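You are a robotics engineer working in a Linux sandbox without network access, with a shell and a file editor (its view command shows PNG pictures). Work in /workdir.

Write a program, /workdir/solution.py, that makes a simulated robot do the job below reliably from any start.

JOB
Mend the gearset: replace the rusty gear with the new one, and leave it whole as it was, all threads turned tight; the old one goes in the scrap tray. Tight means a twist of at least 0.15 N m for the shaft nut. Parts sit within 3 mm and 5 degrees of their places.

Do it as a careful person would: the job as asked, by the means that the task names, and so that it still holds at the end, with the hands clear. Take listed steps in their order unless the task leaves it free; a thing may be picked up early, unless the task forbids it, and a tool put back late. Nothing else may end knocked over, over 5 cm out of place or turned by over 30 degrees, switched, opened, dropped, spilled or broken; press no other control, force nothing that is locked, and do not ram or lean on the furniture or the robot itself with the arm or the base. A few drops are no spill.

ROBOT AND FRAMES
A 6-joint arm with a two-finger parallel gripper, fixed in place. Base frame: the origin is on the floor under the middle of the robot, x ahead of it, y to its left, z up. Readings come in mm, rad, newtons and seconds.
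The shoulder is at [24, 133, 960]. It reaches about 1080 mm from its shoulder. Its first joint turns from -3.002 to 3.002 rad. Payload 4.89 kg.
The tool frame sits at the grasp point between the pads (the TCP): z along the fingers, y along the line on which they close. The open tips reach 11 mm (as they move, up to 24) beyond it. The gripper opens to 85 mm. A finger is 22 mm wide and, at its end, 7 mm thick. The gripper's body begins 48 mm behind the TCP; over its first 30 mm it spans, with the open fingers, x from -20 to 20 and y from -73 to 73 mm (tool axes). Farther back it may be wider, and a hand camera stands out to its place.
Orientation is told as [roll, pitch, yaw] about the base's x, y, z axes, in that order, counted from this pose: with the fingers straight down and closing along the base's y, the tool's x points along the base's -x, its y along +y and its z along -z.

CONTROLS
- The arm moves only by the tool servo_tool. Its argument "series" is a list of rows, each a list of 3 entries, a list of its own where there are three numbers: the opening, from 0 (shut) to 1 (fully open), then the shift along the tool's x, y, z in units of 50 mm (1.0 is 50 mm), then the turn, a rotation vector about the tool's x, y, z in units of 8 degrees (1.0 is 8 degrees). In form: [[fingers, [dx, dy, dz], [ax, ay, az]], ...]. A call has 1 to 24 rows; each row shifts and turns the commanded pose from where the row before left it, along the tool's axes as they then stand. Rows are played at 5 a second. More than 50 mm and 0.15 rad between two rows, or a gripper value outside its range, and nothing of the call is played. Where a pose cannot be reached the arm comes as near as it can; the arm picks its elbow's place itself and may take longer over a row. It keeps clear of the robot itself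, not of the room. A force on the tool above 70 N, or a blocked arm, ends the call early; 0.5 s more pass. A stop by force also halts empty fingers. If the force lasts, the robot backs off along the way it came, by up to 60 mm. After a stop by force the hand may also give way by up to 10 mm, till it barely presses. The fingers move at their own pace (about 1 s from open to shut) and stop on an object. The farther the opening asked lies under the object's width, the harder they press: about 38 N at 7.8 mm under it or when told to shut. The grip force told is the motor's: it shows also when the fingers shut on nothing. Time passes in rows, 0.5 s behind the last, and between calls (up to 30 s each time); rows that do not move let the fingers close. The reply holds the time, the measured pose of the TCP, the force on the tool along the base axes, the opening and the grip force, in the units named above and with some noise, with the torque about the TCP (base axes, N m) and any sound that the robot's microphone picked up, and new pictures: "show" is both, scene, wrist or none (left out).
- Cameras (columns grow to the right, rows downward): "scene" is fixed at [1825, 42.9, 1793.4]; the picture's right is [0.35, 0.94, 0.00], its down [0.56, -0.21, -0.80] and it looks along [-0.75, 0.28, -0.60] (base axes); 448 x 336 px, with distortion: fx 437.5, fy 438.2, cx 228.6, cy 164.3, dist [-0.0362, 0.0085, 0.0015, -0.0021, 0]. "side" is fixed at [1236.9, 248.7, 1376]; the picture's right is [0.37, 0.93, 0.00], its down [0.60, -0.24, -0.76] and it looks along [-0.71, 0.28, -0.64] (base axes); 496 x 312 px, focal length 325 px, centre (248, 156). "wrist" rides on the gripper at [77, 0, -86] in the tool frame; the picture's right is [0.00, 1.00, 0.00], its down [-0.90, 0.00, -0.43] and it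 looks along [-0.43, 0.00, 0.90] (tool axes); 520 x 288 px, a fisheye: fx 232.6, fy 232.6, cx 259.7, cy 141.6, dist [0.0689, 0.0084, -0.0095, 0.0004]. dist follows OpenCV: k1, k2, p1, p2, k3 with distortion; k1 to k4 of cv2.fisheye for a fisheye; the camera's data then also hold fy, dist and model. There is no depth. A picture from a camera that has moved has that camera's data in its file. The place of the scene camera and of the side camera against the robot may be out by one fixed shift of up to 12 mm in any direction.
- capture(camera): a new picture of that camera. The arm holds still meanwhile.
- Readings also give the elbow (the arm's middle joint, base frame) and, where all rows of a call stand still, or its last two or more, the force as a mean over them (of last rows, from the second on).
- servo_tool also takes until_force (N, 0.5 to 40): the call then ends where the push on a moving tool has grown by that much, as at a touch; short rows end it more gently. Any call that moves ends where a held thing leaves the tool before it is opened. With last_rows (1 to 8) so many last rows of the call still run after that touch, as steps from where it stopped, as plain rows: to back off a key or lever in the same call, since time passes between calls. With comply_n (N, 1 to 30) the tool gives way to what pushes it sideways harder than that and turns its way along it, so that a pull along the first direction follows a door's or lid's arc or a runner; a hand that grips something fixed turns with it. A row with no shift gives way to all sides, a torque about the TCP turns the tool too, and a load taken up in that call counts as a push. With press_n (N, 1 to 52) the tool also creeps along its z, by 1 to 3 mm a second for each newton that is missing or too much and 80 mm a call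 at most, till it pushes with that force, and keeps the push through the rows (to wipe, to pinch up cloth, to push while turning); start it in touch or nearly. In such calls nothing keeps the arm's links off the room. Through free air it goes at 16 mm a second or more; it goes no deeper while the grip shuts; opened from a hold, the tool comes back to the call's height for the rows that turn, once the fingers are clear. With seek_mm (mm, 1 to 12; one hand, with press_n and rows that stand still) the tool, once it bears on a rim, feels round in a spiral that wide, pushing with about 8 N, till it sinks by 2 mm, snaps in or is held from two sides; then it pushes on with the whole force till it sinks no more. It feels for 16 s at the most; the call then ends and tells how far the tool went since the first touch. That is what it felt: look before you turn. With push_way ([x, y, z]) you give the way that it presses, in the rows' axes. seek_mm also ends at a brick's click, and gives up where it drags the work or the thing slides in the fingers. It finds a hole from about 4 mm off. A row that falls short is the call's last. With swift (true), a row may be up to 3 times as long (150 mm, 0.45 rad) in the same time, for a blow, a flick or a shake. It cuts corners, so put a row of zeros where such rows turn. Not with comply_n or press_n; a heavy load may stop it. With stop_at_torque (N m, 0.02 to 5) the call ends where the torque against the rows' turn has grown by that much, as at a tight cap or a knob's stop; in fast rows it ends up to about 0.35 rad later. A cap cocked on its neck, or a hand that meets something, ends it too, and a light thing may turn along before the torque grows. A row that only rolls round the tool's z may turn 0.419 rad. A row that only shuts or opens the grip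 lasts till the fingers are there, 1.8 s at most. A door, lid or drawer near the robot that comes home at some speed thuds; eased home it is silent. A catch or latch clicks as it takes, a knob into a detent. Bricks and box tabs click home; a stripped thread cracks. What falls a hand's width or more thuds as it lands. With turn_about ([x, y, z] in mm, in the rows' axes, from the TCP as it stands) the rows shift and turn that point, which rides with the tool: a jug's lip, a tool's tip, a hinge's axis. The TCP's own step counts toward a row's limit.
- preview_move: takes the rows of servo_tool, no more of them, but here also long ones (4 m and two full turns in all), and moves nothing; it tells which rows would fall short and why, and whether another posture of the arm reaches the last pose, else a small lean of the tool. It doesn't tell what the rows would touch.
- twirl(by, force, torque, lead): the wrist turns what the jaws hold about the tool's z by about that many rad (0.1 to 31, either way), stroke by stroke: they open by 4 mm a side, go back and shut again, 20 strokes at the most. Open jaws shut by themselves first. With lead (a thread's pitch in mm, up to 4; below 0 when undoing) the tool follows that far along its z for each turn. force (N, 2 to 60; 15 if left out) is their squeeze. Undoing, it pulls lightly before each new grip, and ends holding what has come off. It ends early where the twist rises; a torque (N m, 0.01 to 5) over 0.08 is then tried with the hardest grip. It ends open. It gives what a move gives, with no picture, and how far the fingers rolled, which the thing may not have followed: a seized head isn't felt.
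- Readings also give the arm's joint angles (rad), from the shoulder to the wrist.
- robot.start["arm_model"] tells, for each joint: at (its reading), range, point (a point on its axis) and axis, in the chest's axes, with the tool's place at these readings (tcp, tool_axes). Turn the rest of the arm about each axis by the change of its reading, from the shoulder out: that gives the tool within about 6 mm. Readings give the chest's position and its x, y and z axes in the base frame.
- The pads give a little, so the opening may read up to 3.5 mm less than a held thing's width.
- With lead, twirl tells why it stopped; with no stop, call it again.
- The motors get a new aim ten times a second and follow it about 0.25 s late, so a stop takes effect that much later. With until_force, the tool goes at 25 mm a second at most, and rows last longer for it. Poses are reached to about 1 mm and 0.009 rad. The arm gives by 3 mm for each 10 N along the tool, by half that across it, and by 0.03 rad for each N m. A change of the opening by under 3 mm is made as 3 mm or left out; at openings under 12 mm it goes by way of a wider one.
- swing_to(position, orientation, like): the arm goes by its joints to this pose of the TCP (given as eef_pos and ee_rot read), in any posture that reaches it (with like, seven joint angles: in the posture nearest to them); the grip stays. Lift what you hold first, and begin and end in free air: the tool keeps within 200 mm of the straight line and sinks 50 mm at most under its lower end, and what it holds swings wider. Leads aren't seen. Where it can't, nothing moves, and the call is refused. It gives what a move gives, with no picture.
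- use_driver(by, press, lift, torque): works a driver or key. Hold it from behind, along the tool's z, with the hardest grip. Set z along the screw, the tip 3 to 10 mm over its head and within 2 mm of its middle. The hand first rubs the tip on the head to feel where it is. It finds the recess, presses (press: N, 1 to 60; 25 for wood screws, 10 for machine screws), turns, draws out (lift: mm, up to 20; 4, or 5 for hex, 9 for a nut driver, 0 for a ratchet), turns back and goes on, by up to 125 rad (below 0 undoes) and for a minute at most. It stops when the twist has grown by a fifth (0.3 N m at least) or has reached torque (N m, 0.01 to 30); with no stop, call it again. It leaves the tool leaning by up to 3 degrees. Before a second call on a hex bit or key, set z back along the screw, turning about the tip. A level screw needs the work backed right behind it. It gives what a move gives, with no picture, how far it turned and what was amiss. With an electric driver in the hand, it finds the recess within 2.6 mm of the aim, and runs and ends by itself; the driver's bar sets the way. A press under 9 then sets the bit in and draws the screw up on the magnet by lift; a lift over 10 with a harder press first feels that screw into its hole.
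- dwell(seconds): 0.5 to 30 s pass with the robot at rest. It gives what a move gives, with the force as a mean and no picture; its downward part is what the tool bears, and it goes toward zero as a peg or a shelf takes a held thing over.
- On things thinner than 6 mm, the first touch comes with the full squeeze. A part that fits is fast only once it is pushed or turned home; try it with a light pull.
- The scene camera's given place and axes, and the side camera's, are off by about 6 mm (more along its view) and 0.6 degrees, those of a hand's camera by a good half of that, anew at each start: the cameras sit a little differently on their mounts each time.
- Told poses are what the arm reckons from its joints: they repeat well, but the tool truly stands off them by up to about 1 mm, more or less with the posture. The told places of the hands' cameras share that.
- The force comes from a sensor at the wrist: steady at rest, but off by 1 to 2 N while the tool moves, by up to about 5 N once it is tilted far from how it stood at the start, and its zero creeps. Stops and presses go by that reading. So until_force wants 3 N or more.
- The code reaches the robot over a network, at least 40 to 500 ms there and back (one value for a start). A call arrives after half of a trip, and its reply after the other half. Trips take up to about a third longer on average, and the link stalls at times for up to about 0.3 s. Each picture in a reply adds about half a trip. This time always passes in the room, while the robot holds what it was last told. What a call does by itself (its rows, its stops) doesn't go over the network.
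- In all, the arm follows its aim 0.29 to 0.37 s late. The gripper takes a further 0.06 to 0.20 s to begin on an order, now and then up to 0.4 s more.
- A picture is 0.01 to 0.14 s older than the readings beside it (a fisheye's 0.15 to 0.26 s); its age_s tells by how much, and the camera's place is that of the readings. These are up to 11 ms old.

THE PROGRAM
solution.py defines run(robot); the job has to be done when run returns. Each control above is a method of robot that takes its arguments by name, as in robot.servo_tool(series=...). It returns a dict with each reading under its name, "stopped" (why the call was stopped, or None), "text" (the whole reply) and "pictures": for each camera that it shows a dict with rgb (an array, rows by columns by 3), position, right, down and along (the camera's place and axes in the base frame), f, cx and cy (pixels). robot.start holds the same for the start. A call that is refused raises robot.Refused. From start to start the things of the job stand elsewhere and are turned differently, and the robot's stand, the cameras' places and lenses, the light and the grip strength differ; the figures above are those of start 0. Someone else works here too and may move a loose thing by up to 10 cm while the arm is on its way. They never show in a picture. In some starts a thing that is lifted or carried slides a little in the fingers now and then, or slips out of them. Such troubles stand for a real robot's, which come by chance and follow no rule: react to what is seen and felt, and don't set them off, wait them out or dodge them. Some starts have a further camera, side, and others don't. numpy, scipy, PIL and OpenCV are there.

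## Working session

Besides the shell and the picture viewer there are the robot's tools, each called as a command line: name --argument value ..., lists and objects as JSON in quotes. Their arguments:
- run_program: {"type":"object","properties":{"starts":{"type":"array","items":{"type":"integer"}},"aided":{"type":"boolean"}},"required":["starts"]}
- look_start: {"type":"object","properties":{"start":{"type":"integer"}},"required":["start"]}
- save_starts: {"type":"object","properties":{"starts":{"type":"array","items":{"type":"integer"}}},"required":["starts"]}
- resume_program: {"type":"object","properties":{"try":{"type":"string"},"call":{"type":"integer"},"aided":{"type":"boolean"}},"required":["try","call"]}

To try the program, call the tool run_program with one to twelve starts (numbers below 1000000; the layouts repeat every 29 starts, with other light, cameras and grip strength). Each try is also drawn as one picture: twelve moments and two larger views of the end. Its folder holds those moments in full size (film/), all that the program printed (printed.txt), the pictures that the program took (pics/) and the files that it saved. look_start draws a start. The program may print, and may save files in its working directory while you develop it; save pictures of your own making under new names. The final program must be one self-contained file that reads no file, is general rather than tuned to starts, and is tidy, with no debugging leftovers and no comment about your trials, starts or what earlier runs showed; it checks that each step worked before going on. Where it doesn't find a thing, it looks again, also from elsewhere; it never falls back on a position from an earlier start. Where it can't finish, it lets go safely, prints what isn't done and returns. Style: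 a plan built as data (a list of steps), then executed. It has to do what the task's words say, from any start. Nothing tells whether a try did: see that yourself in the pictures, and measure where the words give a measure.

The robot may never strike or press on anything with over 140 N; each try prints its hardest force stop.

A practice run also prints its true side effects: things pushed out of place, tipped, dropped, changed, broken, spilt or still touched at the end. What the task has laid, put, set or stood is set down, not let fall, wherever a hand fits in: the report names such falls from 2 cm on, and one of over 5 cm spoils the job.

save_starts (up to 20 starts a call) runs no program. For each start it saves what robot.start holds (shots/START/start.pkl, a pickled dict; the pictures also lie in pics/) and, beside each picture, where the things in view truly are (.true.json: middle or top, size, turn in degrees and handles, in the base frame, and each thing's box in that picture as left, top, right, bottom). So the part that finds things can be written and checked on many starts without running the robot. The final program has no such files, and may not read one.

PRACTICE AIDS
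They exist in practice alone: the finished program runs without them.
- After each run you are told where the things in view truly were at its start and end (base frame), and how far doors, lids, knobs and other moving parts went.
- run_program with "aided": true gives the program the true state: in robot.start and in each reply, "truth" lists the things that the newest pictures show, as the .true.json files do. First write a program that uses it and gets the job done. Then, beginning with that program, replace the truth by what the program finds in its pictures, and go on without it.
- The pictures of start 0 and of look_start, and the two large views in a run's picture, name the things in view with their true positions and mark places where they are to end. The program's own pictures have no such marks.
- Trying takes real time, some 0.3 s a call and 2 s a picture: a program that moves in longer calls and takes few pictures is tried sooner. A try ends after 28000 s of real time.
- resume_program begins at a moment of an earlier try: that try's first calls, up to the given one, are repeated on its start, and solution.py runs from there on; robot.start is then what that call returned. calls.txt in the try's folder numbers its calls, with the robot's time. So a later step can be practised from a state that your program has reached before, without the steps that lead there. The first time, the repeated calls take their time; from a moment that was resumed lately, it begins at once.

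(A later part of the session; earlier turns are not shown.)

run_program --starts '[44,45,46,47,48,49,50,51,52,53,54,55]' --aided true

```text
start 44: the program ran to its end; ended at 418 s after 223 calls; force stops 0; side effects: none; picture: runs/015_start44/film.png
truly, at the start (base frame, mm): small silver gear middle [465.0, 440.0, 753.0], turned 0.0 degrees; new gear middle [263.0, 447.0, 728.0], turned -30.0 degrees; brass synchro ring middle [415.0, 440.0, 767.0], turned 0.0 degrees; large black gear middle [465.0, 440.0, 781.0], turned 0.0 degrees; small black gear middle [415.0, 440.0, 781.0], turned 0.0 degrees; ball bearing middle [415.0, 440.0, 795.0], turned 0.0 degrees; ball bearing middle [465.0, 440.0, 795.0], turned 0.0 degrees; bridge plate middle [440.0, 440.0, 805.0], turned 0.0 degrees; shaft nut middle [415.0, 440.0, 816.0], turned 0.0 degrees; shaft nut middle [465.0, 440.0, 816.0], turned 0.0 degrees; rusty gear middle [415.0, 440.0, 753.0], turned 0.0 degrees; scrap top [609.0, 359.0, 724.0], turned -25.0 degrees
truly, at the end (base frame, mm): small silver gear middle [465.0, 440.0, 753.0], turned 0.0 degrees; new gear middle [263.0, 447.0, 728.0], turned -30.0 degrees; brass synchro ring middle [415.0, 440.0, 767.0], turned 0.0 degrees; large black gear middle [465.0, 440.0, 781.0], turned 0.0 degrees; small black gear middle [415.0, 440.0, 781.0], turned 0.0 degrees; ball bearing middle [415.0, 440.0, 795.0], turned 0.0 degrees; ball bearing middle [465.0, 440.0, 795.0], turned 0.0 degrees; bridge plate middle [440.0, 440.0, 805.0], turned 0.0 degrees; shaft nut middle [415.0, 440.0, 816.0], turned 0.0 degrees; shaft nut middle [465.0, 440.0, 816.0], turned 0.0 degrees; rusty gear middle [415.0, 440.0, 753.0], turned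 0.0 degrees; scrap top [609.0, 359.0, 724.0], turned -25.0 degrees
survey : the arm did not get where it was sent
survey : the arm did not get where it was sent
survey : the arm did not get where it was sent
survey : the arm did not get where it was sent
survey : the arm did not get where it was sent
survey : the arm did not get where it was sent
survey : the arm did not get where it was sent
Stopped at 'survey ': it went wrong too often

start 45: the program ran to its end; ended at 1757 s after 671 calls; force stops 0; side effects: none; picture: runs/015_start45/film.png
truly, at the start (base frame, mm): small silver gear middle [465.0, 590.0, 753.0], turned 0.0 degrees; new gear middle [225.0, 494.0, 728.0], turned 54.0 degrees; brass synchro ring middle [415.0, 590.0, 767.0], turned 0.0 degrees; large black gear middle [465.0, 590.0, 781.0], turned 0.0 degrees; small black gear middle [415.0, 590.0, 781.0], turned 0.0 degrees; ball bearing middle [415.0, 590.0, 795.0], turned 0.0 degrees; ball bearing middle [465.0, 590.0, 795.0], turned 0.0 degrees; bridge plate middle [440.0, 590.0, 805.0], turned 0.0 degrees; shaft nut middle [415.0, 590.0, 816.0], turned 0.0 degrees; shaft nut middle [465.0, 590.0, 816.0], turned 0.0 degrees; rusty gear middle [415.0, 590.0, 753.0], turned 0.0 degrees; scrap top [733.0, 559.0, 724.0], turned -17.0 degrees
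truly, at the end (base frame, mm): small silver gear middle [465.0, 590.0, 753.0], turned 0.0 degrees; new gear middle [415.0, 590.0, 753.0], turned 52.0 degrees; brass synchro ring middle [415.0, 590.0, 767.0], turned 0.0 degrees; large black gear middle [465.0, 590.0, 781.0], turned 0.0 degrees; small black gear middle [415.0, 590.0, 781.0], turned 0.0 degrees; ball bearing middle [415.0, 590.0, 795.0], turned 14.0 degrees; ball bearing middle [465.0, 590.0, 795.0], turned -6.0 degrees; bridge plate middle [440.0, 589.0, 805.0], turned 0.0 degrees; shaft nut middle [415.0, 590.0, 816.0], turned -158.0 degrees; shaft nut middle [465.0, 590.0, 816.0], turned -160.0 degrees; rusty gear middle [733.0, 559.0, 732.0], turned 75.0 degrees; scrap top [733.0, 559.0, 724.0], turned -17.0 degrees; gearset leaflet middle [400.0, 799.0, 853.0], turned -8.0 degrees; scrap tray middle [733.0, 559.0, 735.0], turned -17.0 degrees
take_off bridge plate: the bridge plate left the fingers
put_on large black gear: the large black gear was not where it was seen
  found large black gear [-235. -162.    8.] moved 83 tilt 0
put_on first bearing: the first bearing left the fingers
  found first bearing [ 109. -114.    6.] moved 44 tilt 180
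  tilted first bearing 180 [ 109. -114.    6.]
The gearset is mended.

start 46: the program ran to its end; ended at 1767 s after 669 calls; force stops 0; side effects: none; picture: runs/015_start46/film.png
truly, at the start (base frame, mm): small silver gear middle [515.0, 490.0, 753.0], turned 0.0 degrees; new gear middle [284.0, 458.0, 728.0], turned 126.0 degrees; large black gear middle [515.0, 490.0, 781.0], turned 0.0 degrees; small black gear middle [465.0, 490.0, 781.0], turned 0.0 degrees; ball bearing middle [465.0, 490.0, 795.0], turned 0.0 degrees; ball bearing middle [515.0, 490.0, 795.0], turned 0.0 degrees; bridge plate middle [490.0, 490.0, 805.0], turned 0.0 degrees; shaft nut middle [465.0, 490.0, 816.0], turned 0.0 degrees; shaft nut middle [515.0, 490.0, 816.0], turned 0.0 degrees; rusty gear middle [465.0, 490.0, 753.0], turned 0.0 degrees; scrap top [753.0, 474.0, 724.0], turned -37.0 degrees
truly, at the end (base frame, mm): small silver gear middle [515.0, 490.0, 753.0], turned 0.0 degrees; new gear middle [465.0, 490.0, 753.0], turned 125.0 degrees; large black gear middle [515.0, 490.0, 781.0], turned 0.0 degrees; small black gear middle [465.0, 490.0, 781.0], turned 0.0 degrees; ball bearing middle [465.0, 490.0, 795.0], turned -15.0 degrees; ball bearing middle [515.0, 490.0, 795.0], turned 0.0 degrees; bridge plate middle [491.0, 490.0, 805.0], turned 0.0 degrees; shaft nut middle [465.0, 490.0, 816.0], turned -144.0 degrees; shaft nut middle [515.0, 490.0, 816.0], turned -158.0 degrees; rusty gear middle [753.0, 473.0, 732.0], turned 53.0 degrees; scrap top [753.0, 474.0, 724.0], turned -37.0 degrees; gearset leaflet middle [551.0, 703.0, 853.0], turned 6.0 degrees; scrap tray middle [753.0, 474.0, 735.0], turned -37.0 degrees
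take_off first bearing: the first bearing left the fingers
The gearset is mended.

start 47: the program ran to its end; ended at 846 s after 277 calls; force stops 0; side effects: none; picture: runs/015_start47/film.png
truly, at the start (base frame, mm): small silver gear middle [515.0, 590.0, 753.0], turned 0.0 degrees; new gear middle [270.0, 568.0, 728.0], turned 47.0 degrees; brass synchro ring middle [465.0, 590.0, 767.0], turned 0.0 degrees; large black gear middle [515.0, 590.0, 781.0], turned 0.0 degrees; small black gear middle [465.0, 590.0, 781.0], turned 0.0 degrees; ball bearing middle [465.0, 590.0, 795.0], turned 0.0 degrees; ball bearing middle [515.0, 590.0, 795.0], turned 0.0 degrees; bridge plate middle [490.0, 590.0, 805.0], turned 0.0 degrees; shaft nut middle [465.0, 590.0, 816.0], turned 0.0 degrees; shaft nut middle [515.0, 590.0, 816.0], turned 0.0 degrees; rusty gear middle [465.0, 590.0, 753.0], turned 0.0 degrees; scrap top [785.0, 617.0, 724.0], turned 30.0 degrees
truly, at the end (base frame, mm): small silver gear middle [515.0, 590.0, 753.0], turned 0.0 degrees; new gear middle [270.0, 568.0, 728.0], turned 47.0 degrees; gear spacer middle [515.0, 590.0, 767.0], turned 0.0 degrees; brass synchro ring middle [208.0, 484.0, 726.0], turned 0.0 degrees; large black gear middle [723.0, 445.0, 728.0], turned 0.0 degrees; small black gear middle [298.0, 439.0, 728.0], turned 0.0 degrees; ball bearing middle [608.0, 435.0, 726.0], turned 0.0 degrees; ball bearing middle [651.0, 506.0, 726.0], turned 0.0 degrees; bridge plate middle [406.0, 473.0, 725.0], turned 0.0 degrees; shaft nut middle [490.0, 427.0, 726.0], turned 178.0 degrees; shaft nut middle [542.0, 474.0, 726.0], turned 178.0 degrees; rusty gear middle [465.0, 590.0, 753.0], turned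 0.0 degrees; scrap top [785.0, 617.0, 724.0], turned 30.0 degrees; gearset leaflet middle [418.0, 813.0, 853.0], turned -1.0 degrees
scrap rusty gear: no pose to look from
scrap rusty gear: no pose to look from
scrap rusty gear: no pose to look from
scrap rusty gear: no pose to look from
scrap rusty gear: no pose to look from
scrap rusty gear: no pose to look from
scrap rusty gear: no pose to look from
Stopped at 'scrap rusty gear': it went wrong too often

start 48: the program ran to its end; ended at 1298 s after 561 calls; force stops 0; side effects: none; picture: runs/015_start48/film.png
truly, at the start (base frame, mm): small silver gear middle [817.0, 88.0, 753.0], turned -45.0 degrees; new gear middle [649.0, 43.0, 728.0], turned -91.0 degrees; brass synchro ring middle [781.0, 124.0, 767.0], turned -45.0 degrees; large black gear middle [817.0, 88.0, 781.0], turned -45.0 degrees; small black gear middle [781.0, 124.0, 781.0], turned -45.0 degrees; ball bearing middle [781.0, 124.0, 795.0], turned -45.0 degrees; ball bearing middle [817.0, 88.0, 795.0], turned -45.0 degrees; bridge plate middle [799.0, 106.0, 805.0], turned -45.0 degrees; shaft nut middle [781.0, 124.0, 816.0], turned -45.0 degrees; shaft nut middle [817.0, 88.0, 816.0], turned -45.0 degrees; rusty gear middle [781.0, 124.0, 753.0], turned -45.0 degrees; scrap top [896.0, -70.0, 724.0], turned -6.0 degrees
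truly, at the end (base frame, mm): small silver gear middle [817.0, 88.0, 753.0], turned -45.0 degrees; new gear middle [781.0, 124.0, 753.0], turned -97.0 degrees; brass synchro ring middle [781.0, 124.0, 767.0], turned -42.0 degrees; large black gear middle [816.0, 89.0, 781.0], turned -45.0 degrees; small black gear middle [782.0, 124.0, 781.0], turned -45.0 degrees; ball bearing middle [782.0, 124.0, 795.0], turned -45.0 degrees; ball bearing middle [817.0, 89.0, 795.0], turned -45.0 degrees; bridge plate middle [799.0, 106.0, 805.0], turned -45.0 degrees; shaft nut middle [733.0, 6.0, 726.0], turned 133.0 degrees; shaft nut middle [693.0, -74.0, 730.0], turned -21.0 degrees; rusty gear middle [896.0, -70.0, 732.0], turned 84.0 degrees; scrap top [896.0, -70.0, 724.0], turned -6.0 degrees; scrap tray middle [896.0, -70.0, 735.0], turned -6.0 degrees
take_off second nut: the second nut left the fingers
  found second nut [  53. -202.   10.] moved 45 tilt 90
  tilted second nut 90 [  53. -202.   10.]
  tilted second nut 90 [  53. -202.   10.]
Stopped at 'screw_on second nut': tilted

start 49: the program ran to its end; ended at 821 s after 277 calls; force stops 0; side effects: none; picture: runs/015_start49/film.png
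truly, at the start (base frame, mm): small silver gear middle [565.0, 490.0, 753.0], turned 0.0 degrees; new gear middle [301.0, 536.0, 728.0], turned 80.0 degrees; brass synchro ring middle [515.0, 490.0, 767.0], turned 0.0 degrees; large black gear middle [565.0, 490.0, 781.0], turned 0.0 degrees; small black gear middle [515.0, 490.0, 781.0], turned 0.0 degrees; ball bearing middle [515.0, 490.0, 795.0], turned 0.0 degrees; ball bearing middle [565.0, 490.0, 795.0], turned 0.0 degrees; bridge plate middle [540.0, 490.0, 805.0], turned 0.0 degrees; shaft nut middle [515.0, 490.0, 816.0], turned 0.0 degrees; shaft nut middle [565.0, 490.0, 816.0], turned 0.0 degrees; rusty gear middle [515.0, 490.0, 753.0], turned 0.0 degrees; scrap top [831.0, 525.0, 724.0], turned 23.0 degrees
truly, at the end (base frame, mm): small silver gear middle [565.0, 490.0, 753.0], turned 0.0 degrees; new gear middle [301.0, 536.0, 728.0], turned 80.0 degrees; gear spacer middle [565.0, 490.0, 767.0], turned 0.0 degrees; brass synchro ring middle [376.0, 443.0, 726.0], turned 0.0 degrees; large black gear middle [760.0, 347.0, 728.0], turned 0.0 degrees; small black gear middle [349.0, 341.0, 728.0], turned 0.0 degrees; ball bearing middle [661.0, 337.0, 726.0], turned 0.0 degrees; ball bearing middle [696.0, 415.0, 726.0], turned 0.0 degrees; bridge plate middle [454.0, 372.0, 725.0], turned 0.0 degrees; shaft nut middle [541.0, 329.0, 726.0], turned 178.0 degrees; shaft nut middle [594.0, 374.0, 726.0], turned 178.0 degrees; rusty gear middle [515.0, 490.0, 753.0], turned 0.0 degrees; scrap top [831.0, 525.0, 724.0], turned 23.0 degrees; gearset leaflet middle [593.0, 780.0, 853.0], turned 9.0 degrees; scrap tray middle [831.0, 525.0, 735.0], turned 23.0 degrees
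scrap rusty gear: no pose to look from
scrap rusty gear: no pose to look from
scrap rusty gear: no pose to look from
scrap rusty gear: no pose to look from
scrap rusty gear: no pose to look from
scrap rusty gear: no pose to look from
scrap rusty gear: no pose to look from
Stopped at 'scrap rusty gear': it went wrong too often

start 50: the program ran to its end; ended at 1854 s after 701 calls; force stops 0; side effects: none; picture: runs/015_start50/film.png
truly, at the start (base frame, mm): small silver gear middle [565.0, 490.0, 753.0], turned 0.0 degrees; new gear middle [306.0, 493.0, 728.0], turned -173.0 degrees; brass synchro ring middle [515.0, 490.0, 767.0], turned 0.0 degrees; large black gear middle [565.0, 490.0, 781.0], turned 0.0 degrees; small black gear middle [515.0, 490.0, 781.0], turned 0.0 degrees; ball bearing middle [515.0, 490.0, 795.0], turned 0.0 degrees; ball bearing middle [565.0, 490.0, 795.0], turned 0.0 degrees; bridge plate middle [540.0, 490.0, 805.0], turned 0.0 degrees; shaft nut middle [515.0, 490.0, 816.0], turned 0.0 degrees; shaft nut middle [565.0, 490.0, 816.0], turned 0.0 degrees; rusty gear middle [515.0, 490.0, 753.0], turned 0.0 degrees; scrap top [739.0, 551.0, 724.0], turned -22.0 degrees
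truly, at the end (base frame, mm): small silver gear middle [565.0, 490.0, 753.0], turned 0.0 degrees; new gear middle [515.0, 490.0, 753.0], turned -180.0 degrees; brass synchro ring middle [515.0, 490.0, 767.0], turned 0.0 degrees; large black gear middle [565.0, 490.0, 781.0], turned 0.0 degrees; small black gear middle [515.0, 490.0, 781.0], turned 0.0 degrees; ball bearing middle [515.0, 490.0, 795.0], turned 0.0 degrees; ball bearing middle [565.0, 490.0, 795.0], turned 0.0 degrees; bridge plate middle [541.0, 490.0, 805.0], turned 0.0 degrees; shaft nut middle [515.0, 490.0, 816.0], turned -157.0 degrees; shaft nut middle [565.0, 490.0, 816.0], turned -149.0 degrees; rusty gear middle [739.0, 550.0, 732.0], turned 68.0 degrees; scrap top [739.0, 551.0, 724.0], turned -22.0 degrees; scrap tray middle [739.0, 551.0, 735.0], turned -22.0 degrees; gearset leaflet middle [563.0, 783.0, 853.0], turned -11.0 degrees
put_on new gear: the new gear left the fingers
screw_on second nut: the second nut stopped 10.0 mm above its seat
The gearset is mended.

start 51: the program ran to its end; ended at 1201 s after 478 calls; force stops 0; side effects: none; picture: runs/015_start51/film.png
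truly, at the start (base frame, mm): small silver gear middle [415.0, 640.0, 753.0], turned 0.0 degrees; new gear middle [104.0, 690.0, 728.0], turned -136.0 degrees; brass synchro ring middle [365.0, 640.0, 767.0], turned 0.0 degrees; large black gear middle [415.0, 640.0, 781.0], turned 0.0 degrees; small black gear middle [365.0, 640.0, 781.0], turned 0.0 degrees; ball bearing middle [365.0, 640.0, 795.0], turned 0.0 degrees; ball bearing middle [415.0, 640.0, 795.0], turned 0.0 degrees; bridge plate middle [390.0, 640.0, 805.0], turned 0.0 degrees; shaft nut middle [365.0, 640.0, 816.0], turned 0.0 degrees; shaft nut middle [415.0, 640.0, 816.0], turned 0.0 degrees; rusty gear middle [365.0, 640.0, 753.0], turned 0.0 degrees; scrap top [573.0, 744.0, 724.0], turned -20.0 degrees
truly, at the end (base frame, mm): small silver gear middle [415.0, 640.0, 753.0], turned 0.0 degrees; new gear middle [365.0, 640.0, 753.0], turned -142.0 degrees; brass synchro ring middle [365.0, 640.0, 767.0], turned 0.0 degrees; large black gear middle [415.0, 640.0, 781.0], turned 0.0 degrees; small black gear middle [365.0, 640.0, 781.0], turned 0.0 degrees; ball bearing middle [508.0, 483.0, 726.0], turned 0.0 degrees; ball bearing middle [546.0, 538.0, 738.0], turned 1.0 degrees; bridge plate middle [307.0, 522.0, 725.0], turned 0.0 degrees; shaft nut middle [389.0, 476.0, 726.0], turned 180.0 degrees; shaft nut middle [440.0, 524.0, 726.0], turned 180.0 degrees; rusty gear middle [573.0, 743.0, 732.0], turned 70.0 degrees; scrap top [573.0, 744.0, 724.0], turned -20.0 degrees; scrap tray middle [573.0, 744.0, 735.0], turned -20.0 degrees; gearset leaflet middle [439.0, 958.0, 853.0], turned -7.0 degrees
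put_on second bearing: the second bearing left the fingers
  found second bearing [ 156. -102.   18.] moved 20 tilt 90
  tilted second bearing 90 [ 156. -102.   18.]
put_on second bearing: the second bearing was not where it was seen
  tilted second bearing 90 [ 156. -102.   18.]
Stopped at 'put_on second bearing': tilted

start 52: the program ran to its end; ended at 1873 s after 653 calls; force stops 0; side effects: none; picture: runs/015_start52/film.png
truly, at the start (base frame, mm): small silver gear middle [415.0, 540.0, 753.0], turned 0.0 degrees; new gear middle [147.0, 524.0, 728.0], turned -53.0 degrees; brass synchro ring middle [365.0, 540.0, 767.0], turned 0.0 degrees; large black gear middle [415.0, 540.0, 781.0], turned 0.0 degrees; small black gear middle [365.0, 540.0, 781.0], turned 0.0 degrees; ball bearing middle [365.0, 540.0, 795.0], turned 0.0 degrees; ball bearing middle [415.0, 540.0, 795.0], turned 0.0 degrees; bridge plate middle [390.0, 540.0, 805.0], turned 0.0 degrees; shaft nut middle [365.0, 540.0, 816.0], turned 0.0 degrees; shaft nut middle [415.0, 540.0, 816.0], turned 0.0 degrees; rusty gear middle [365.0, 540.0, 753.0], turned 0.0 degrees; scrap top [625.0, 452.0, 724.0], turned -26.0 degrees
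truly, at the end (base frame, mm): small silver gear middle [415.0, 540.0, 753.0], turned 0.0 degrees; new gear middle [365.0, 540.0, 753.0], turned -52.0 degrees; brass synchro ring middle [365.0, 540.0, 767.0], turned 0.0 degrees; large black gear middle [415.0, 540.0, 781.0], turned 0.0 degrees; small black gear middle [365.0, 540.0, 781.0], turned 0.0 degrees; ball bearing middle [365.0, 540.0, 795.0], turned 0.0 degrees; ball bearing middle [415.0, 540.0, 795.0], turned 0.0 degrees; bridge plate middle [391.0, 540.0, 805.0], turned 0.0 degrees; shaft nut middle [365.0, 540.0, 816.0], turned -147.0 degrees; shaft nut middle [415.0, 540.0, 816.0], turned -155.0 degrees; rusty gear middle [625.0, 453.0, 732.0], turned 64.0 degrees; scrap top [625.0, 452.0, 724.0], turned -26.0 degrees; gearset leaflet middle [382.0, 732.0, 853.0], turned -2.0 degrees; scrap tray middle [625.0, 452.0, 735.0], turned -26.0 degrees
The gearset is mended.

start 53: the program ran to its end; ended at 820 s after 277 calls; force stops 0; side effects: none; picture: runs/015_start53/film.png
truly, at the start (base frame, mm): small silver gear middle [817.0, 18.0, 753.0], turned -45.0 degrees; new gear middle [632.0, 65.0, 728.0], turned 51.0 degrees; brass synchro ring middle [781.0, 53.0, 767.0], turned -45.0 degrees; large black gear middle [817.0, 18.0, 781.0], turned -45.0 degrees; small black gear middle [781.0, 53.0, 781.0], turned -45.0 degrees; ball bearing middle [781.0, 53.0, 795.0], turned -45.0 degrees; ball bearing middle [817.0, 18.0, 795.0], turned -45.0 degrees; bridge plate middle [799.0, 35.0, 805.0], turned -45.0 degrees; shaft nut middle [781.0, 53.0, 816.0], turned -45.0 degrees; shaft nut middle [817.0, 18.0, 816.0], turned -45.0 degrees; rusty gear middle [781.0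, 53.0, 753.0], turned -45.0 degrees; scrap top [1013.0, -96.0, 724.0], turned -55.0 degrees
truly, at the end (base frame, mm): small silver gear middle [817.0, 18.0, 753.0], turned -45.0 degrees; new gear middle [632.0, 65.0, 728.0], turned 51.0 degrees; gear spacer middle [817.0, 18.0, 767.0], turned -45.0 degrees; brass synchro ring middle [485.0, 149.0, 726.0], turned -45.0 degrees; large black gear middle [587.0, 163.0, 728.0], turned -45.0 degrees; small black gear middle [878.0, -219.0, 728.0], turned -45.0 degrees; ball bearing middle [855.0, -131.0, 726.0], turned -45.0 degrees; ball bearing middle [538.0, 77.0, 726.0], turned -45.0 degrees; bridge plate middle [776.0, -170.0, 725.0], turned -45.0 degrees; shaft nut middle [683.0, -80.0, 726.0], turned 132.0 degrees; shaft nut middle [753.0, -83.0, 726.0], turned 132.0 degrees; rusty gear middle [781.0, 53.0, 753.0], turned -45.0 degrees; scrap top [1013.0, -96.0, 724.0], turned -55.0 degrees
scrap rusty gear: no pose to look from
scrap rusty gear: no pose to look from
scrap rusty gear: no pose to look from
scrap rusty gear: no pose to look from
scrap rusty gear: no pose to look from
scrap rusty gear: no pose to look from
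scrap rusty gear: no pose to look from
Stopped at 'scrap rusty gear': it went wrong too often

start 54: the program ran to its end; ended at 1361 s after 527 calls; force stops 0; side effects: none; picture: runs/015_start54/film.png
truly, at the start (base frame, mm): small silver gear middle [565.0, 540.0, 753.0], turned 0.0 degrees; new gear middle [347.0, 560.0, 728.0], turned 105.0 degrees; brass synchro ring middle [515.0, 540.0, 767.0], turned 0.0 degrees; large black gear middle [565.0, 540.0, 781.0], turned 0.0 degrees; small black gear middle [515.0, 540.0, 781.0], turned 0.0 degrees; ball bearing middle [515.0, 540.0, 795.0], turned 0.0 degrees; ball bearing middle [565.0, 540.0, 795.0], turned 0.0 degrees; bridge plate middle [540.0, 540.0, 805.0], turned 0.0 degrees; shaft nut middle [515.0, 540.0, 816.0], turned 0.0 degrees; shaft nut middle [565.0, 540.0, 816.0], turned 0.0 degrees; rusty gear middle [515.0, 540.0, 753.0], turned 0.0 degrees; scrap top [833.0, 468.0, 724.0], turned 15.0 degrees
truly, at the end (base frame, mm): small silver gear middle [565.0, 540.0, 753.0], turned 0.0 degrees; new gear middle [515.0, 540.0, 753.0], turned 103.0 degrees; brass synchro ring middle [515.0, 540.0, 767.0], turned 0.0 degrees; large black gear middle [565.0, 540.0, 781.0], turned 0.0 degrees; small black gear middle [515.0, 540.0, 781.0], turned 0.0 degrees; ball bearing middle [659.0, 397.0, 738.0], turned 2.0 degrees; ball bearing middle [565.0, 540.0, 795.0], turned -17.0 degrees; bridge plate middle [460.0, 422.0, 725.0], turned 0.0 degrees; shaft nut middle [541.0, 376.0, 726.0], turned 177.0 degrees; shaft nut middle [590.0, 424.0, 726.0], turned 178.0 degrees; rusty gear middle [834.0, 468.0, 732.0], turned 105.0 degrees; scrap top [833.0, 468.0, 724.0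], turned 15.0 degrees; scrap tray middle [833.0, 468.0, 735.0], turned 15.0 degrees
take_off second bearing: the second bearing left the fingers
  found second bearing [-199. -154.    7.] moved 19 tilt 0
put_on first bearing: the first bearing left the fingers
  found first bearing [ 119. -143.   19.] moved 14 tilt 90
  tilted first bearing 90 [ 119. -143.   19.]
put_on first bearing: the first bearing was not where it was seen
  tilted first bearing 90 [ 119. -143.   19.]
Stopped at 'put_on first bearing': tilted

start 55: the program ran to its end; ended at 1754 s after 644 calls; force stops 0; side effects: none; picture: runs/015_start55/film.png
truly, at the start (base frame, mm): small silver gear middle [490.0, -465.0, 753.0], turned -90.0 degrees; new gear middle [601.0, -172.0, 728.0], turned -73.0 degrees; brass synchro ring middle [490.0, -415.0, 767.0], turned -90.0 degrees; large black gear middle [490.0, -465.0, 781.0], turned -90.0 degrees; small black gear middle [490.0, -415.0, 781.0], turned -90.0 degrees; ball bearing middle [490.0, -415.0, 795.0], turned -90.0 degrees; ball bearing middle [490.0, -465.0, 795.0], turned -90.0 degrees; bridge plate middle [490.0, -440.0, 805.0], turned -90.0 degrees; shaft nut middle [490.0, -415.0, 816.0], turned -90.0 degrees; shaft nut middle [490.0, -465.0, 816.0], turned -90.0 degrees; rusty gear middle [490.0, -415.0, 753.0], turned -90.0 degrees; scrap top [460.0, -747.0, 724.0], turned -114.0 degrees; gearset leaflet middle [688.0, -497.0, 853.0], turned -96.0 degrees
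truly, at the end (base frame, mm): small silver gear middle [490.0, -465.0, 753.0], turned -90.0 degrees; new gear middle [490.0, -415.0, 753.0], turned -77.0 degrees; brass synchro ring middle [490.0, -415.0, 767.0], turned -90.0 degrees; large black gear middle [490.0, -465.0, 781.0], turned -90.0 degrees; small black gear middle [490.0, -415.0, 781.0], turned -90.0 degrees; ball bearing middle [490.0, -415.0, 795.0], turned -90.0 degrees; ball bearing middle [490.0, -465.0, 795.0], turned -90.0 degrees; bridge plate middle [490.0, -440.0, 805.0], turned -90.0 degrees; shaft nut middle [490.0, -415.0, 816.0], turned 122.0 degrees; shaft nut middle [490.0, -465.0, 816.0], turned 112.0 degrees; rusty gear middle [460.0, -747.0, 732.0], turned -24.0 degrees; scrap top [460.0, -747.0, 724.0], turned -114.0 degrees; gearset leaflet middle [688.0, -497.0, 853.0], turned -96.0 degrees; scrap tray middle [460.0, -747.0, 735.0], turned -114.0 degrees
The gearset is mended.
```

```bash
cd /workdir/dev; python3 lg.py 015_start44 | head; python3 lg.py 015_start44 0 40 | cut -c1-230
```

```text
0 t0 step {'action': 'survey', 'name': None}
23 t46 calib {'frame': (array([440.6, 439.9, 719.8]), np.float64(0.00032558735996322016)), 'mount': array([-0.7, -0.5,  5.9, -0. ,  0. , -0. ]), 'scatter': 0.15, 'share': 0.85, 'redness': [np.float64(0.41176337003707886), np.float64(0.005195325329883157)]}
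31 t60 trouble {'text': 'the arm did not get where it was sent', 'name': None}
54 t105 calib {'frame': (array([440.5, 439.7, 719.7]), np.float64(-0.002340390828433832)), 'mount': array([-0.6, -0.4,  6. , -0. ,  0. ,  0. ]), 'scatter': 0.17, 'share': 0.84, 'redness': [np.float64(0.414687699505261), np.float64(0.004646186209616384)]}
62 t119 trouble {'text': 'the arm did not get where it was sent', 'name': None}
86 t164 calib {'frame': (array([440.7, 439.8, 719.8]), np.float64(-0.0018361688943739458)), 'mount': array([-0.8,  0.4,  6.2,  0. ,  0. , -0. ]), 'scatter': 0.14, 'share': 0.84, 'redness': [np.float64(0.4117671826056072), np.float64(0.003991828406079938)]}
94 t178 trouble {'text': 'the arm did not get where it was sent', 'name': None}
119 t226 calib {'frame': (array([440.6, 439.7, 719.7]), np.float64(-0.0028313954782494743)), 'mount': array([-0.6, -1.1,  5.6, -0. ,  0. ,  0. ]), 'scatter': 0.17, 'share': 0.85, 'redness': [np.float64(0.40916791345391956), np.float64(0.0077574792916753465)]}
126 t238 trouble {'text': 'the arm did not get where it was sent', 'name': None}
151 t286 calib {'frame': (array([440.7, 439.9, 719.7]), np.float64(-5.023714766223301e-05)), 'mount': array([-0.8,  0.5,  6.1,  0. ,  0. , -0. ]), 'scatter': 0.18, 'share': 0.84, 'redness': [np.float64(0.41226545189108166), np.float64(0.00915744634611266)]}
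0 start 0  t0 [-349.7    4.1  375.2] [ 0.   0.1 -0.2] F [0.  0.1 0.1] op 85.3 0.1 
   # step {'action': 'survey', 'name': None}
1 servo 3  t1 [-349.6    4.   375.2] [ 0.   0.1 -0.2] F [0.1 0.  0. ] op 85.3 0.1 
2 servo 15  t6 [-10.6  -7.2 321. ] [ 0.3  0.1 90.1] F [-0.5  0.5 -0.1] op 85.3 0.0 
3 capture 
4 capture 
5 servo 7  t10 [ -0.1  33.2 165.9] [-0.2  0.  90. ] F [-0.9 -0.2 -0.5] op 85.3 0.0 
6 servo 4  t12 [ -1.1  32.4 165.9] [-0.3  0.  89.8] F [-0.3  0.  -0.2] op 85.3 0.1 
7 capture 
8 servo 5  t14 [ 79.8  31.7 166.4] [ 0.  -0.1 89.7] F [-0.4  0.2 -0.1] op 85.3 0.1 
9 capture 
10 servo 7  t17 [-80.6  32.2 166.5] [ 0.3 -0.1 89.7] F [-0.2 -0.2 -0.3] op 85.3 0.1 
11 capture 
12 servo 15  t22 [ -3.2   0.2 166. ] [0.1 0.1 0.2] F [-0.5  0.2  0.1] op 85.3 0.1 
13 capture 
14 servo 5  t24 [ -3.4 -59.6 166.3] [ 0.  -0.3  0.1] F [-0.4  0.4 -0.4] op 85.3 0.1 
15 capture 
16 servo 15  t29 [ -0.9 -31.5 165.8] [  0.1   0.  -90.1] F [-0.4  0.5 -0.1] op 85.3 0.0 
17 capture 
18 servo 15  t34 [-25.   -0.  147.3] [ 0.1 -0.2  0.1] F [-0.8  0.2 -0.2] op 0.0 24.8 
19 servo 24 {'until_force': 4.0} t38 [-24.5   0.3 127.3] [ 0.  -0.2  0.1] F [-0.9  0.4 -0.5] op 0.0 20.1 stopped in row 17: the force on the tool changed by as much as was ask
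20 servo 3  t40 [-24.5   0.4 127.3] [ 0.  -0.2  0.1] F [-0.9  0.2 -0.6] op 0.0 21.2 
21 servo 3  t41 [-24.7   0.1 145.5] [ 0.1 -0.2  0.1] F [-0.6  0.5 -0.2] op 0.0 25.2 
22 servo 4  t43 [-24.7   0.1 145.6] [ 0.  -0.2 -0.3] F [-0.3 -0.1 -0.1] op 0.0 25.1 
23 servo 3  t46 [-24.7   0.1 145.7] [ 0.  -0.2  0.1] F [-0.4  0.2  0. ] op 85.3 0.1 
   # calib {'frame': (array([440.6, 439.9, 719.8]), np.float64(0.00032558735996322016)), 'mount': array([-0.7, -0.5,  5.9, -0. ,  0. , -0. ]), 'scatter': np.float64(0.15), 'share': np.float64(0.85), 'redness': [np.float64(0.411763
24 servo 2  t47 [-24.7   0.1 145.7] [ 0.  -0.2  0.1] F [-0.5  0.2  0.1] op 85.3 0.0 
25 servo 15  t51 [  0.5 -92.7 320.1] [ 0.1 -0.4 90.2] F [-0.7 -0.3 -0.2] op 85.3 0.0 
26 capture 
27 servo 7  t54 [ -0.2  47.4 319.6] [ 0.2  0.  90.1] F [-0.2 -0.1 -0.3] op 85.3 0.0 
28 capture 
29 servo 10  t58 [-234.4  -84.6  323.9] [ 0.  -0.2 91.6] F [-0.4  0.7 -0.8] op 85.3 0.0 
30 servo 4  t59 [-234.1  -84.5  323.9] [ 0.  -0.1 91.6] F [-0.2  0.5 -0.8] op 85.3 0.1 
31 servo 4  t60 [-234.1  -84.5  323.9] [ 0.  -0.1 91.6] F [-0.2  0.7 -0.6] op 85.3 0.0 
   # trouble {'text': 'the arm did not get where it was sent', 'name': None}
32 servo 2  t61 [-233.9  -84.6  324.8] [ 0.  -0.1 91.6] F [-0.3  0.4 -0.8] op 85.3 0.0 
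33 servo 3  t63 [-233.9  -84.6  324.8] [ 0.  -0.1 91.6] F [-0.2  0.5 -0.8] op 85.3 0.0 
34 servo 9  t67 [-10.8  -6.8 319.8] [-0.1  0.1 90.1] F [-0.4  0.6 -0.3] op 85.3 0.1 
35 capture 
36 capture 
37 servo 7  t70 [ -0.4  32.5 166.2] [ 0.1  0.2 90. ] F [-0.3  0.6 -0.9] op 85.3 0.0 
38 capture 
39 servo 5  t73 [ 79.6  31.8 166.2] [ 0.  -0.2 90. ] F [-0.5  0.   0.1] op 85.3 0.0 
40 capture 
```

```bash
cd /workdir/dev; for s in 45 46 48 50 51 52 54 55; do echo == $s; python3 lg.py 015_start$s | grep -v "step\|calib" | sed "s/'name': //; s/array//g; s/'//g" | cut -c1-170; done
```

```text
== 45
108 t535 trouble {text: the bridge plate left the fingers, bridge plate}
127 t564 bound {first bearing, before: 94.7, after: 98.3, aside: ([-0.,  0.,  0.]), force: ([-0.4,  1.1, -2.8])}
131 t574 bound {first bearing, before: 98.4, after: 101.8, aside: ([-0.1,  0.1, -0.1]), force: ([-0.4,  0.6, -0.6])}
164 t628 bound {second bearing, before: 94.4, after: 97.8, aside: ([-0.1, -0. ,  0. ]), force: ([-0.4,  1.2, -0.7])}
168 t637 bound {second bearing, before: 97.9, after: 101.8, aside: ([ 0. ,  0.1, -0.1]), force: ([-0.5,  1.2, -0.9])}
277 t819 traylook {}
296 t851 traylook {}
335 t919 short {new gear, short: 1.06}
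340 t929 pressed {new gear, short: -0.01}
369 t972 short {synchro ring, short: 0.9}
374 t982 pressed {synchro ring, short: -0.11}
390 t1005 trouble {text: the large black gear was not where it was seen, large black gear}
420 t1049 short {large black gear, short: 0.6}
425 t1059 pressed {large black gear, short: 0.09}
454 t1100 short {small black gear, short: 0.68}
459 t1108 pressed {small black gear, short: 0.09}
489 t1150 short {second bearing, short: 4.21}
493 t1157 pressed0 {second bearing, short: 3.78}
498 t1167 pressed {second bearing, short: 0.08}
517 t1193 trouble {text: the first bearing left the fingers, first bearing}
545 t1232 short {first bearing, short: 3.91}
549 t1239 pressed0 {first bearing, short: 3.88}
554 t1249 pressed {first bearing, short: -0.02}
584 t1288 short {bridge plate, short: 0.46}
589 t1298 pressed {bridge plate, short: -0.4}
617 t1333 short {second nut, short: 9.1}
618 t1400 twirl {end: , short: 5.8}
619 t1465 twirl {end: , short: 1.7}
620 t1502 twirl {end: the twist at the wrist rose to the torque asked for, short: 1.0}
648 t1538 short {first nut, short: 9.1}
649 t1604 twirl {end: , short: 6.1}
650 t1669 twirl {end: , short: 2.2}
651 t1704 twirl {end: the twist at the wrist rose to the torque asked for, short: 2.1}
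658 t1727 twirl {end: the twist at the wrist rose to the torque asked for, short: 0.3}
665 t1748 twirl {end: the twist at the wrist rose to the torque asked for, short: 0.7}
== 46
131 t552 bound {first bearing, before: 94.4, after: 98.1, aside: ([0., 0., 0.]), force: ([ 0.3, -0.3,  0.1])}
135 t560 bound {first bearing, before: 100.1, after: 101.9, aside: ([-0.2, -0.2,  0.4]), force: ([ 0.6,  0.3, -0.3])}
139 t569 bound {first bearing, before: 100.4, after: 104.7, aside: ([ 0. , -0. , -0.2]), force: ([ 0.1, -0.1, -0.7])}
141 t573 trouble {text: the first bearing left the fingers, first bearing}
187 t646 bound {second bearing, before: 94.8, after: 98.5, aside: ([ 0., -0.,  0.]), force: ([-0.2, -0.2,  0.2])}
191 t655 bound {second bearing, before: 98.6, after: 102.7, aside: ([ 0.2,  0.2, -0. ]), force: ([-0. , -0.3, -0.2])}
304 t842 traylook {}
323 t874 traylook {}
362 t938 short {new gear, short: 1.26}
367 t948 pressed {new gear, short: 0.19}
398 t996 short {synchro ring, short: 0.6}
403 t1005 pressed {synchro ring, short: 0.09}
433 t1048 short {large black gear, short: 0.2}
438 t1058 pressed {large black gear, short: 0.09}
468 t1100 short {small black gear, short: 0.78}
473 t1109 pressed {small black gear, short: 0.19}
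502 t1148 short {second bearing, short: 3.51}
506 t1155 pressed0 {second bearing, short: 3.28}
511 t1166 pressed {second bearing, short: -0.02}
541 t1207 short {first bearing, short: 3.51}
545 t1214 pressed0 {first bearing, short: 3.28}
550 t1224 pressed {first bearing, short: -0.02}
581 t1264 short {bridge plate, short: -0.24}
586 t1274 pressed {bridge plate, short: -0.2}
615 t1310 short {second nut, short: 9.51}
616 t1374 twirl {end: , short: 6.81}
617 t1436 twirl {end: , short: 3.51}
618 t1471 twirl {end: the twist at the wrist rose to the torque asked for, short: 2.61}
646 t1507 short {first nut, short: 9.71}
647 t1570 twirl {end: , short: 6.11}
648 t1631 twirl {end: , short: 2.81}
649 t1674 twirl {end: the twist at the wrist rose to the torque asked for, short: 2.01}
656 t1718 twirl {end: the twist at the wrist rose to the torque asked for, short: 0.21}
663 t1760 twirl {end: the twist at the wrist rose to the torque asked for, short: 0.01}
== 48
75 t487 trouble {text: the second nut left the fingers, second nut}
125 t566 bound {first bearing, before: 94.4, after: 97.8, aside: ([-0., -0.,  0.]), force: ([ 0.2,  0.2, -0.2])}
129 t575 bound {first bearing, before: 99.0, after: 101.9, aside: ([0.1, 0.1, 0.2]), force: ([ 0.1,  0.5, -0.8])}
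162 t631 bound {second bearing, before: 94.6, after: 97.9, aside: ([-0. , -0. ,  0.1]), force: ([ 0. ,  0.3, -1.8])}
271 t826 traylook {}
290 t859 traylook {}
329 t928 short {new gear, short: 0.26}
334 t938 pressed {new gear, short: 0.09}
363 t985 short {synchro ring, short: 1.3}
368 t995 pressed {synchro ring, short: -0.01}
400 t1044 short {large black gear, short: -0.4}
405 t1054 pressed {large black gear, short: -0.11}
437 t1104 short {small black gear, short: -0.22}
442 t1114 pressed {small black gear, short: 0.19}
472 t1159 short {second bearing, short: 1.81}
476 t1167 pressed0 {second bearing, short: 1.88}
480 t1175 pressed {second bearing, short: -0.12}
511 t1220 short {first bearing, short: 2.01}
515 t1228 pressed0 {first bearing, short: 1.98}
519 t1237 pressed {first bearing, short: -0.12}
550 t1280 short {bridge plate, short: 0.66}
555 t1291 pressed {bridge plate, short: -0.0}
== 50
130 t576 bound {first bearing, before: 94.6, after: 98.4, aside: ([-0.1, -0. ,  0. ]), force: ([ 0.2, -0.3, -1.7])}
134 t585 bound {first bearing, before: 100.3, after: 102.5, aside: ([-0.3, -0.2,  0.4]), force: ([ 0.3,  0.5, -1.9])}
168 t644 bound {second bearing, before: 94.8, after: 98.4, aside: ([ 0., -0., -0.]), force: ([ 0.2,  0.7, -1.4])}
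172 t653 bound {second bearing, before: 100.7, after: 102.4, aside: ([-0.3, -0.2,  0.5]), force: ([ 0. ,  0.3, -2.4])}
285 t851 traylook {}
304 t884 traylook {}
331 t934 trouble {text: the new gear left the fingers, new gear}
358 t978 short {new gear, short: 0.66}
363 t988 pressed {new gear, short: 0.29}
392 t1034 short {synchro ring, short: 0.8}
397 t1043 pressed {synchro ring, short: 0.19}
427 t1090 short {large black gear, short: 0.5}
432 t1100 pressed {large black gear, short: 0.39}
462 t1145 short {small black gear, short: 0.98}
467 t1154 pressed {small black gear, short: 0.49}
497 t1198 short {second bearing, short: 4.51}
501 t1205 pressed0 {second bearing, short: 4.18}
506 t1215 pressed {second bearing, short: 0.18}
536 t1259 short {first bearing, short: 4.11}
540 t1266 pressed0 {first bearing, short: 4.08}
544 t1274 pressed {first bearing, short: -0.02}
575 t1318 short {bridge plate, short: 0.76}
580 t1328 pressed {bridge plate, short: 0.1}
609 t1368 short {second nut, short: 10.0}
609 t1368 trouble {text: the second nut stopped 10.0 mm above its seat, second nut}
646 t1425 short {second nut, short: 9.8}
647 t1492 twirl {end: , short: 6.0}
648 t1556 twirl {end: , short: 2.6}
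649 t1592 twirl {end: the twist at the wrist rose to the torque asked for, short: 2.3}
678 t1632 short {first nut, short: 9.3}
679 t1699 twirl {end: , short: 7.3}
680 t1763 twirl {end: , short: 3.5}
681 t1800 twirl {end: the twist at the wrist rose to the torque asked for, short: 2.5}
688 t1822 twirl {end: the twist at the wrist rose to the torque asked for, short: 0.7}
695 t1844 twirl {end: the twist at the wrist rose to the torque asked for, short: 0.9}
== 51
126 t581 bound {first bearing, before: 94.7, after: 98.3, aside: ([-0. , -0.1,  0. ]), force: ([0.9, 0.1, 0.5])}
160 t642 bound {second bearing, before: 94.8, after: 98.6, aside: ([-0., -0.,  0.]), force: ([0.3, 0.1, 0.6])}
164 t651 bound {second bearing, before: 100.3, after: 102.3, aside: ([-0.1, -0.2,  0.4]), force: ([ 1.1,  0.5, -0.3])}
274 t852 traylook {}
293 t887 traylook {}
333 t963 short {new gear, short: 0.56}
338 t974 pressed {new gear, short: 0.49}
367 t1020 short {synchro ring, short: 0.9}
372 t1030 pressed {synchro ring, short: 0.49}
402 t1078 short {large black gear, short: 0.3}
407 t1088 pressed {large black gear, short: 0.39}
436 t1134 short {small black gear, short: 1.38}
441 t1144 pressed {small black gear, short: 0.29}
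460 t1173 trouble {text: the second bearing left the fingers, second bearing}
475 t1196 trouble {text: the second bearing was not where it was seen, second bearing}
== 52
132 t600 bound {first bearing, before: 94.3, after: 98.2, aside: ([-0., -0.,  0.]), force: ([ 0.1, -0.8, -0.7])}
136 t610 bound {first bearing, before: 99.8, after: 101.5, aside: ([-0.2, -0.4,  0.4]), force: ([ 0.4,  0.1, -1.2])}
170 t672 bound {second bearing, before: 94.4, after: 98.2, aside: ([ 0.3, -0.2, -0. ]), force: ([ 0.1, -0.8, -0.2])}
174 t682 bound {second bearing, before: 99.9, after: 101.9, aside: ([-0.1, -0.1,  0.3]), force: ([ 0.4, -0.3, -1.4])}
286 t896 traylook {}
306 t934 traylook {}
345 t1006 short {new gear, short: 0.46}
350 t1017 pressed {new gear, short: 0.09}
381 t1072 short {synchro ring, short: -0.5}
386 t1083 pressed {synchro ring, short: 0.09}
416 t1135 short {large black gear, short: -0.3}
421 t1146 pressed {large black gear, short: -0.01}
451 t1196 short {small black gear, short: -0.32}
456 t1206 pressed {small black gear, short: 0.19}
486 t1254 short {second bearing, short: 3.21}
490 t1262 pressed0 {second bearing, short: 3.08}
494 t1272 pressed {second bearing, short: -0.12}
525 t1320 short {first bearing, short: 4.21}
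529 t1328 pressed0 {first bearing, short: 3.98}
533 t1337 pressed {first bearing, short: -0.22}
564 t1384 short {bridge plate, short: 0.46}
569 t1395 pressed {bridge plate, short: -0.2}
598 t1438 short {second nut, short: 9.11}
599 t1504 twirl {end: , short: 6.51}
600 t1569 twirl {end: , short: 3.71}
601 t1606 twirl {end: the twist at the wrist rose to the torque asked for, short: 3.61}
630 t1650 short {first nut, short: 8.91}
631 t1716 twirl {end: , short: 6.91}
632 t1781 twirl {end: , short: 4.71}
633 t1817 twirl {end: the twist at the wrist rose to the torque asked for, short: 4.21}
640 t1841 twirl {end: the twist at the wrist rose to the torque asked for, short: 0.71}
647 t1864 twirl {end: the twist at the wrist rose to the torque asked for, short: 0.31}
== 54
130 t605 bound {first bearing, before: 94.7, after: 98.4, aside: ([-0.1, -0. ,  0. ]), force: ([ 1.1, -1.1, -0.7])}
134 t615 bound {first bearing, before: 101.0, after: 102.0, aside: ([-0.2, -0.4,  0.4]), force: ([ 0.5, -0.9, -0.6])}
168 t680 bound {second bearing, before: 95.1, after: 98.7, aside: ([ 0.1, -0.1, -0.1]), force: ([ 1. , -1. , -0.7])}
172 t690 bound {second bearing, before: 100.2, after: 103.0, aside: ([ 0.1, -0.3,  0.3]), force: ([ 1.2, -0.9, -0.2])}
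182 t710 trouble {text: the second bearing left the fingers, second bearing}
278 t897 traylook {}
298 t938 traylook {}
338 t1021 short {new gear, short: 1.56}
343 t1032 pressed {new gear, short: 0.29}
374 t1087 short {synchro ring, short: 1.1}
379 t1097 pressed {synchro ring, short: 0.39}
409 t1150 short {large black gear, short: 0.6}
414 t1162 pressed {large black gear, short: 0.29}
444 t1213 short {small black gear, short: 0.38}
449 t1224 pressed {small black gear, short: 0.59}
479 t1275 short {second bearing, short: 4.21}
483 t1283 pressed0 {second bearing, short: 3.98}
487 t1292 pressed {second bearing, short: -0.02}
507 t1326 trouble {text: the first bearing left the fingers, first bearing}
524 t1355 trouble {text: the first bearing was not where it was seen, first bearing}
== 55
126 t568 bound {first bearing, before: 94.6, after: 98.2, aside: ([-0., -0.,  0.]), force: ([-0.1, -0.1, -0.1])}
130 t577 bound {first bearing, before: 99.7, after: 102.0, aside: ([-0.2, -0.2,  0.3]), force: ([-0. ,  0. , -0.3])}
164 t636 bound {second bearing, before: 94.0, after: 97.5, aside: ([-0., -0.,  0.]), force: ([ 0.2, -0.2, -0. ])}
168 t645 bound {second bearing, before: 97.7, after: 101.5, aside: ([-0.1, -0. , -0.1]), force: ([ 0. , -0.2, -0.2])}
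282 t842 traylook {}
300 t875 traylook {}
340 t946 short {new gear, short: -0.34}
345 t955 pressed {new gear, short: -0.11}
374 t999 short {synchro ring, short: 0.3}
379 t1008 pressed {synchro ring, short: -0.11}
409 t1054 short {large black gear, short: -0.3}
414 t1064 pressed {large black gear, short: -0.21}
443 t1107 short {small black gear, short: -0.22}
448 t1117 pressed {small black gear, short: -0.11}
478 t1160 short {second bearing, short: 3.41}
482 t1168 pressed0 {second bearing, short: 3.58}
487 t1178 pressed {second bearing, short: -0.02}
518 t1223 short {first bearing, short: 3.11}
522 t1230 pressed0 {first bearing, short: 3.48}
527 t1240 pressed {first bearing, short: -0.12}
556 t1279 short {bridge plate, short: -0.44}
561 t1289 pressed {bridge plate, short: -0.3}
590 t1329 short {second nut, short: 8.51}
591 t1395 twirl {end: , short: 5.61}
592 t1460 twirl {end: , short: 3.31}
593 t1497 twirl {end: the twist at the wrist rose to the torque asked for, short: 2.41}
621 t1535 short {first nut, short: 8.51}
622 t1601 twirl {end: , short: 5.01}
623 t1664 twirl {end: , short: 3.01}
624 t1701 twirl {end: the twist at the wrist rose to the torque asked for, short: 2.71}
631 t1724 twirl {end: the twist at the wrist rose to the torque asked for, short: 1.11}
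638 t1746 twirl {end: the twist at the wrist rose to the torque asked for, short: 0.41}
```

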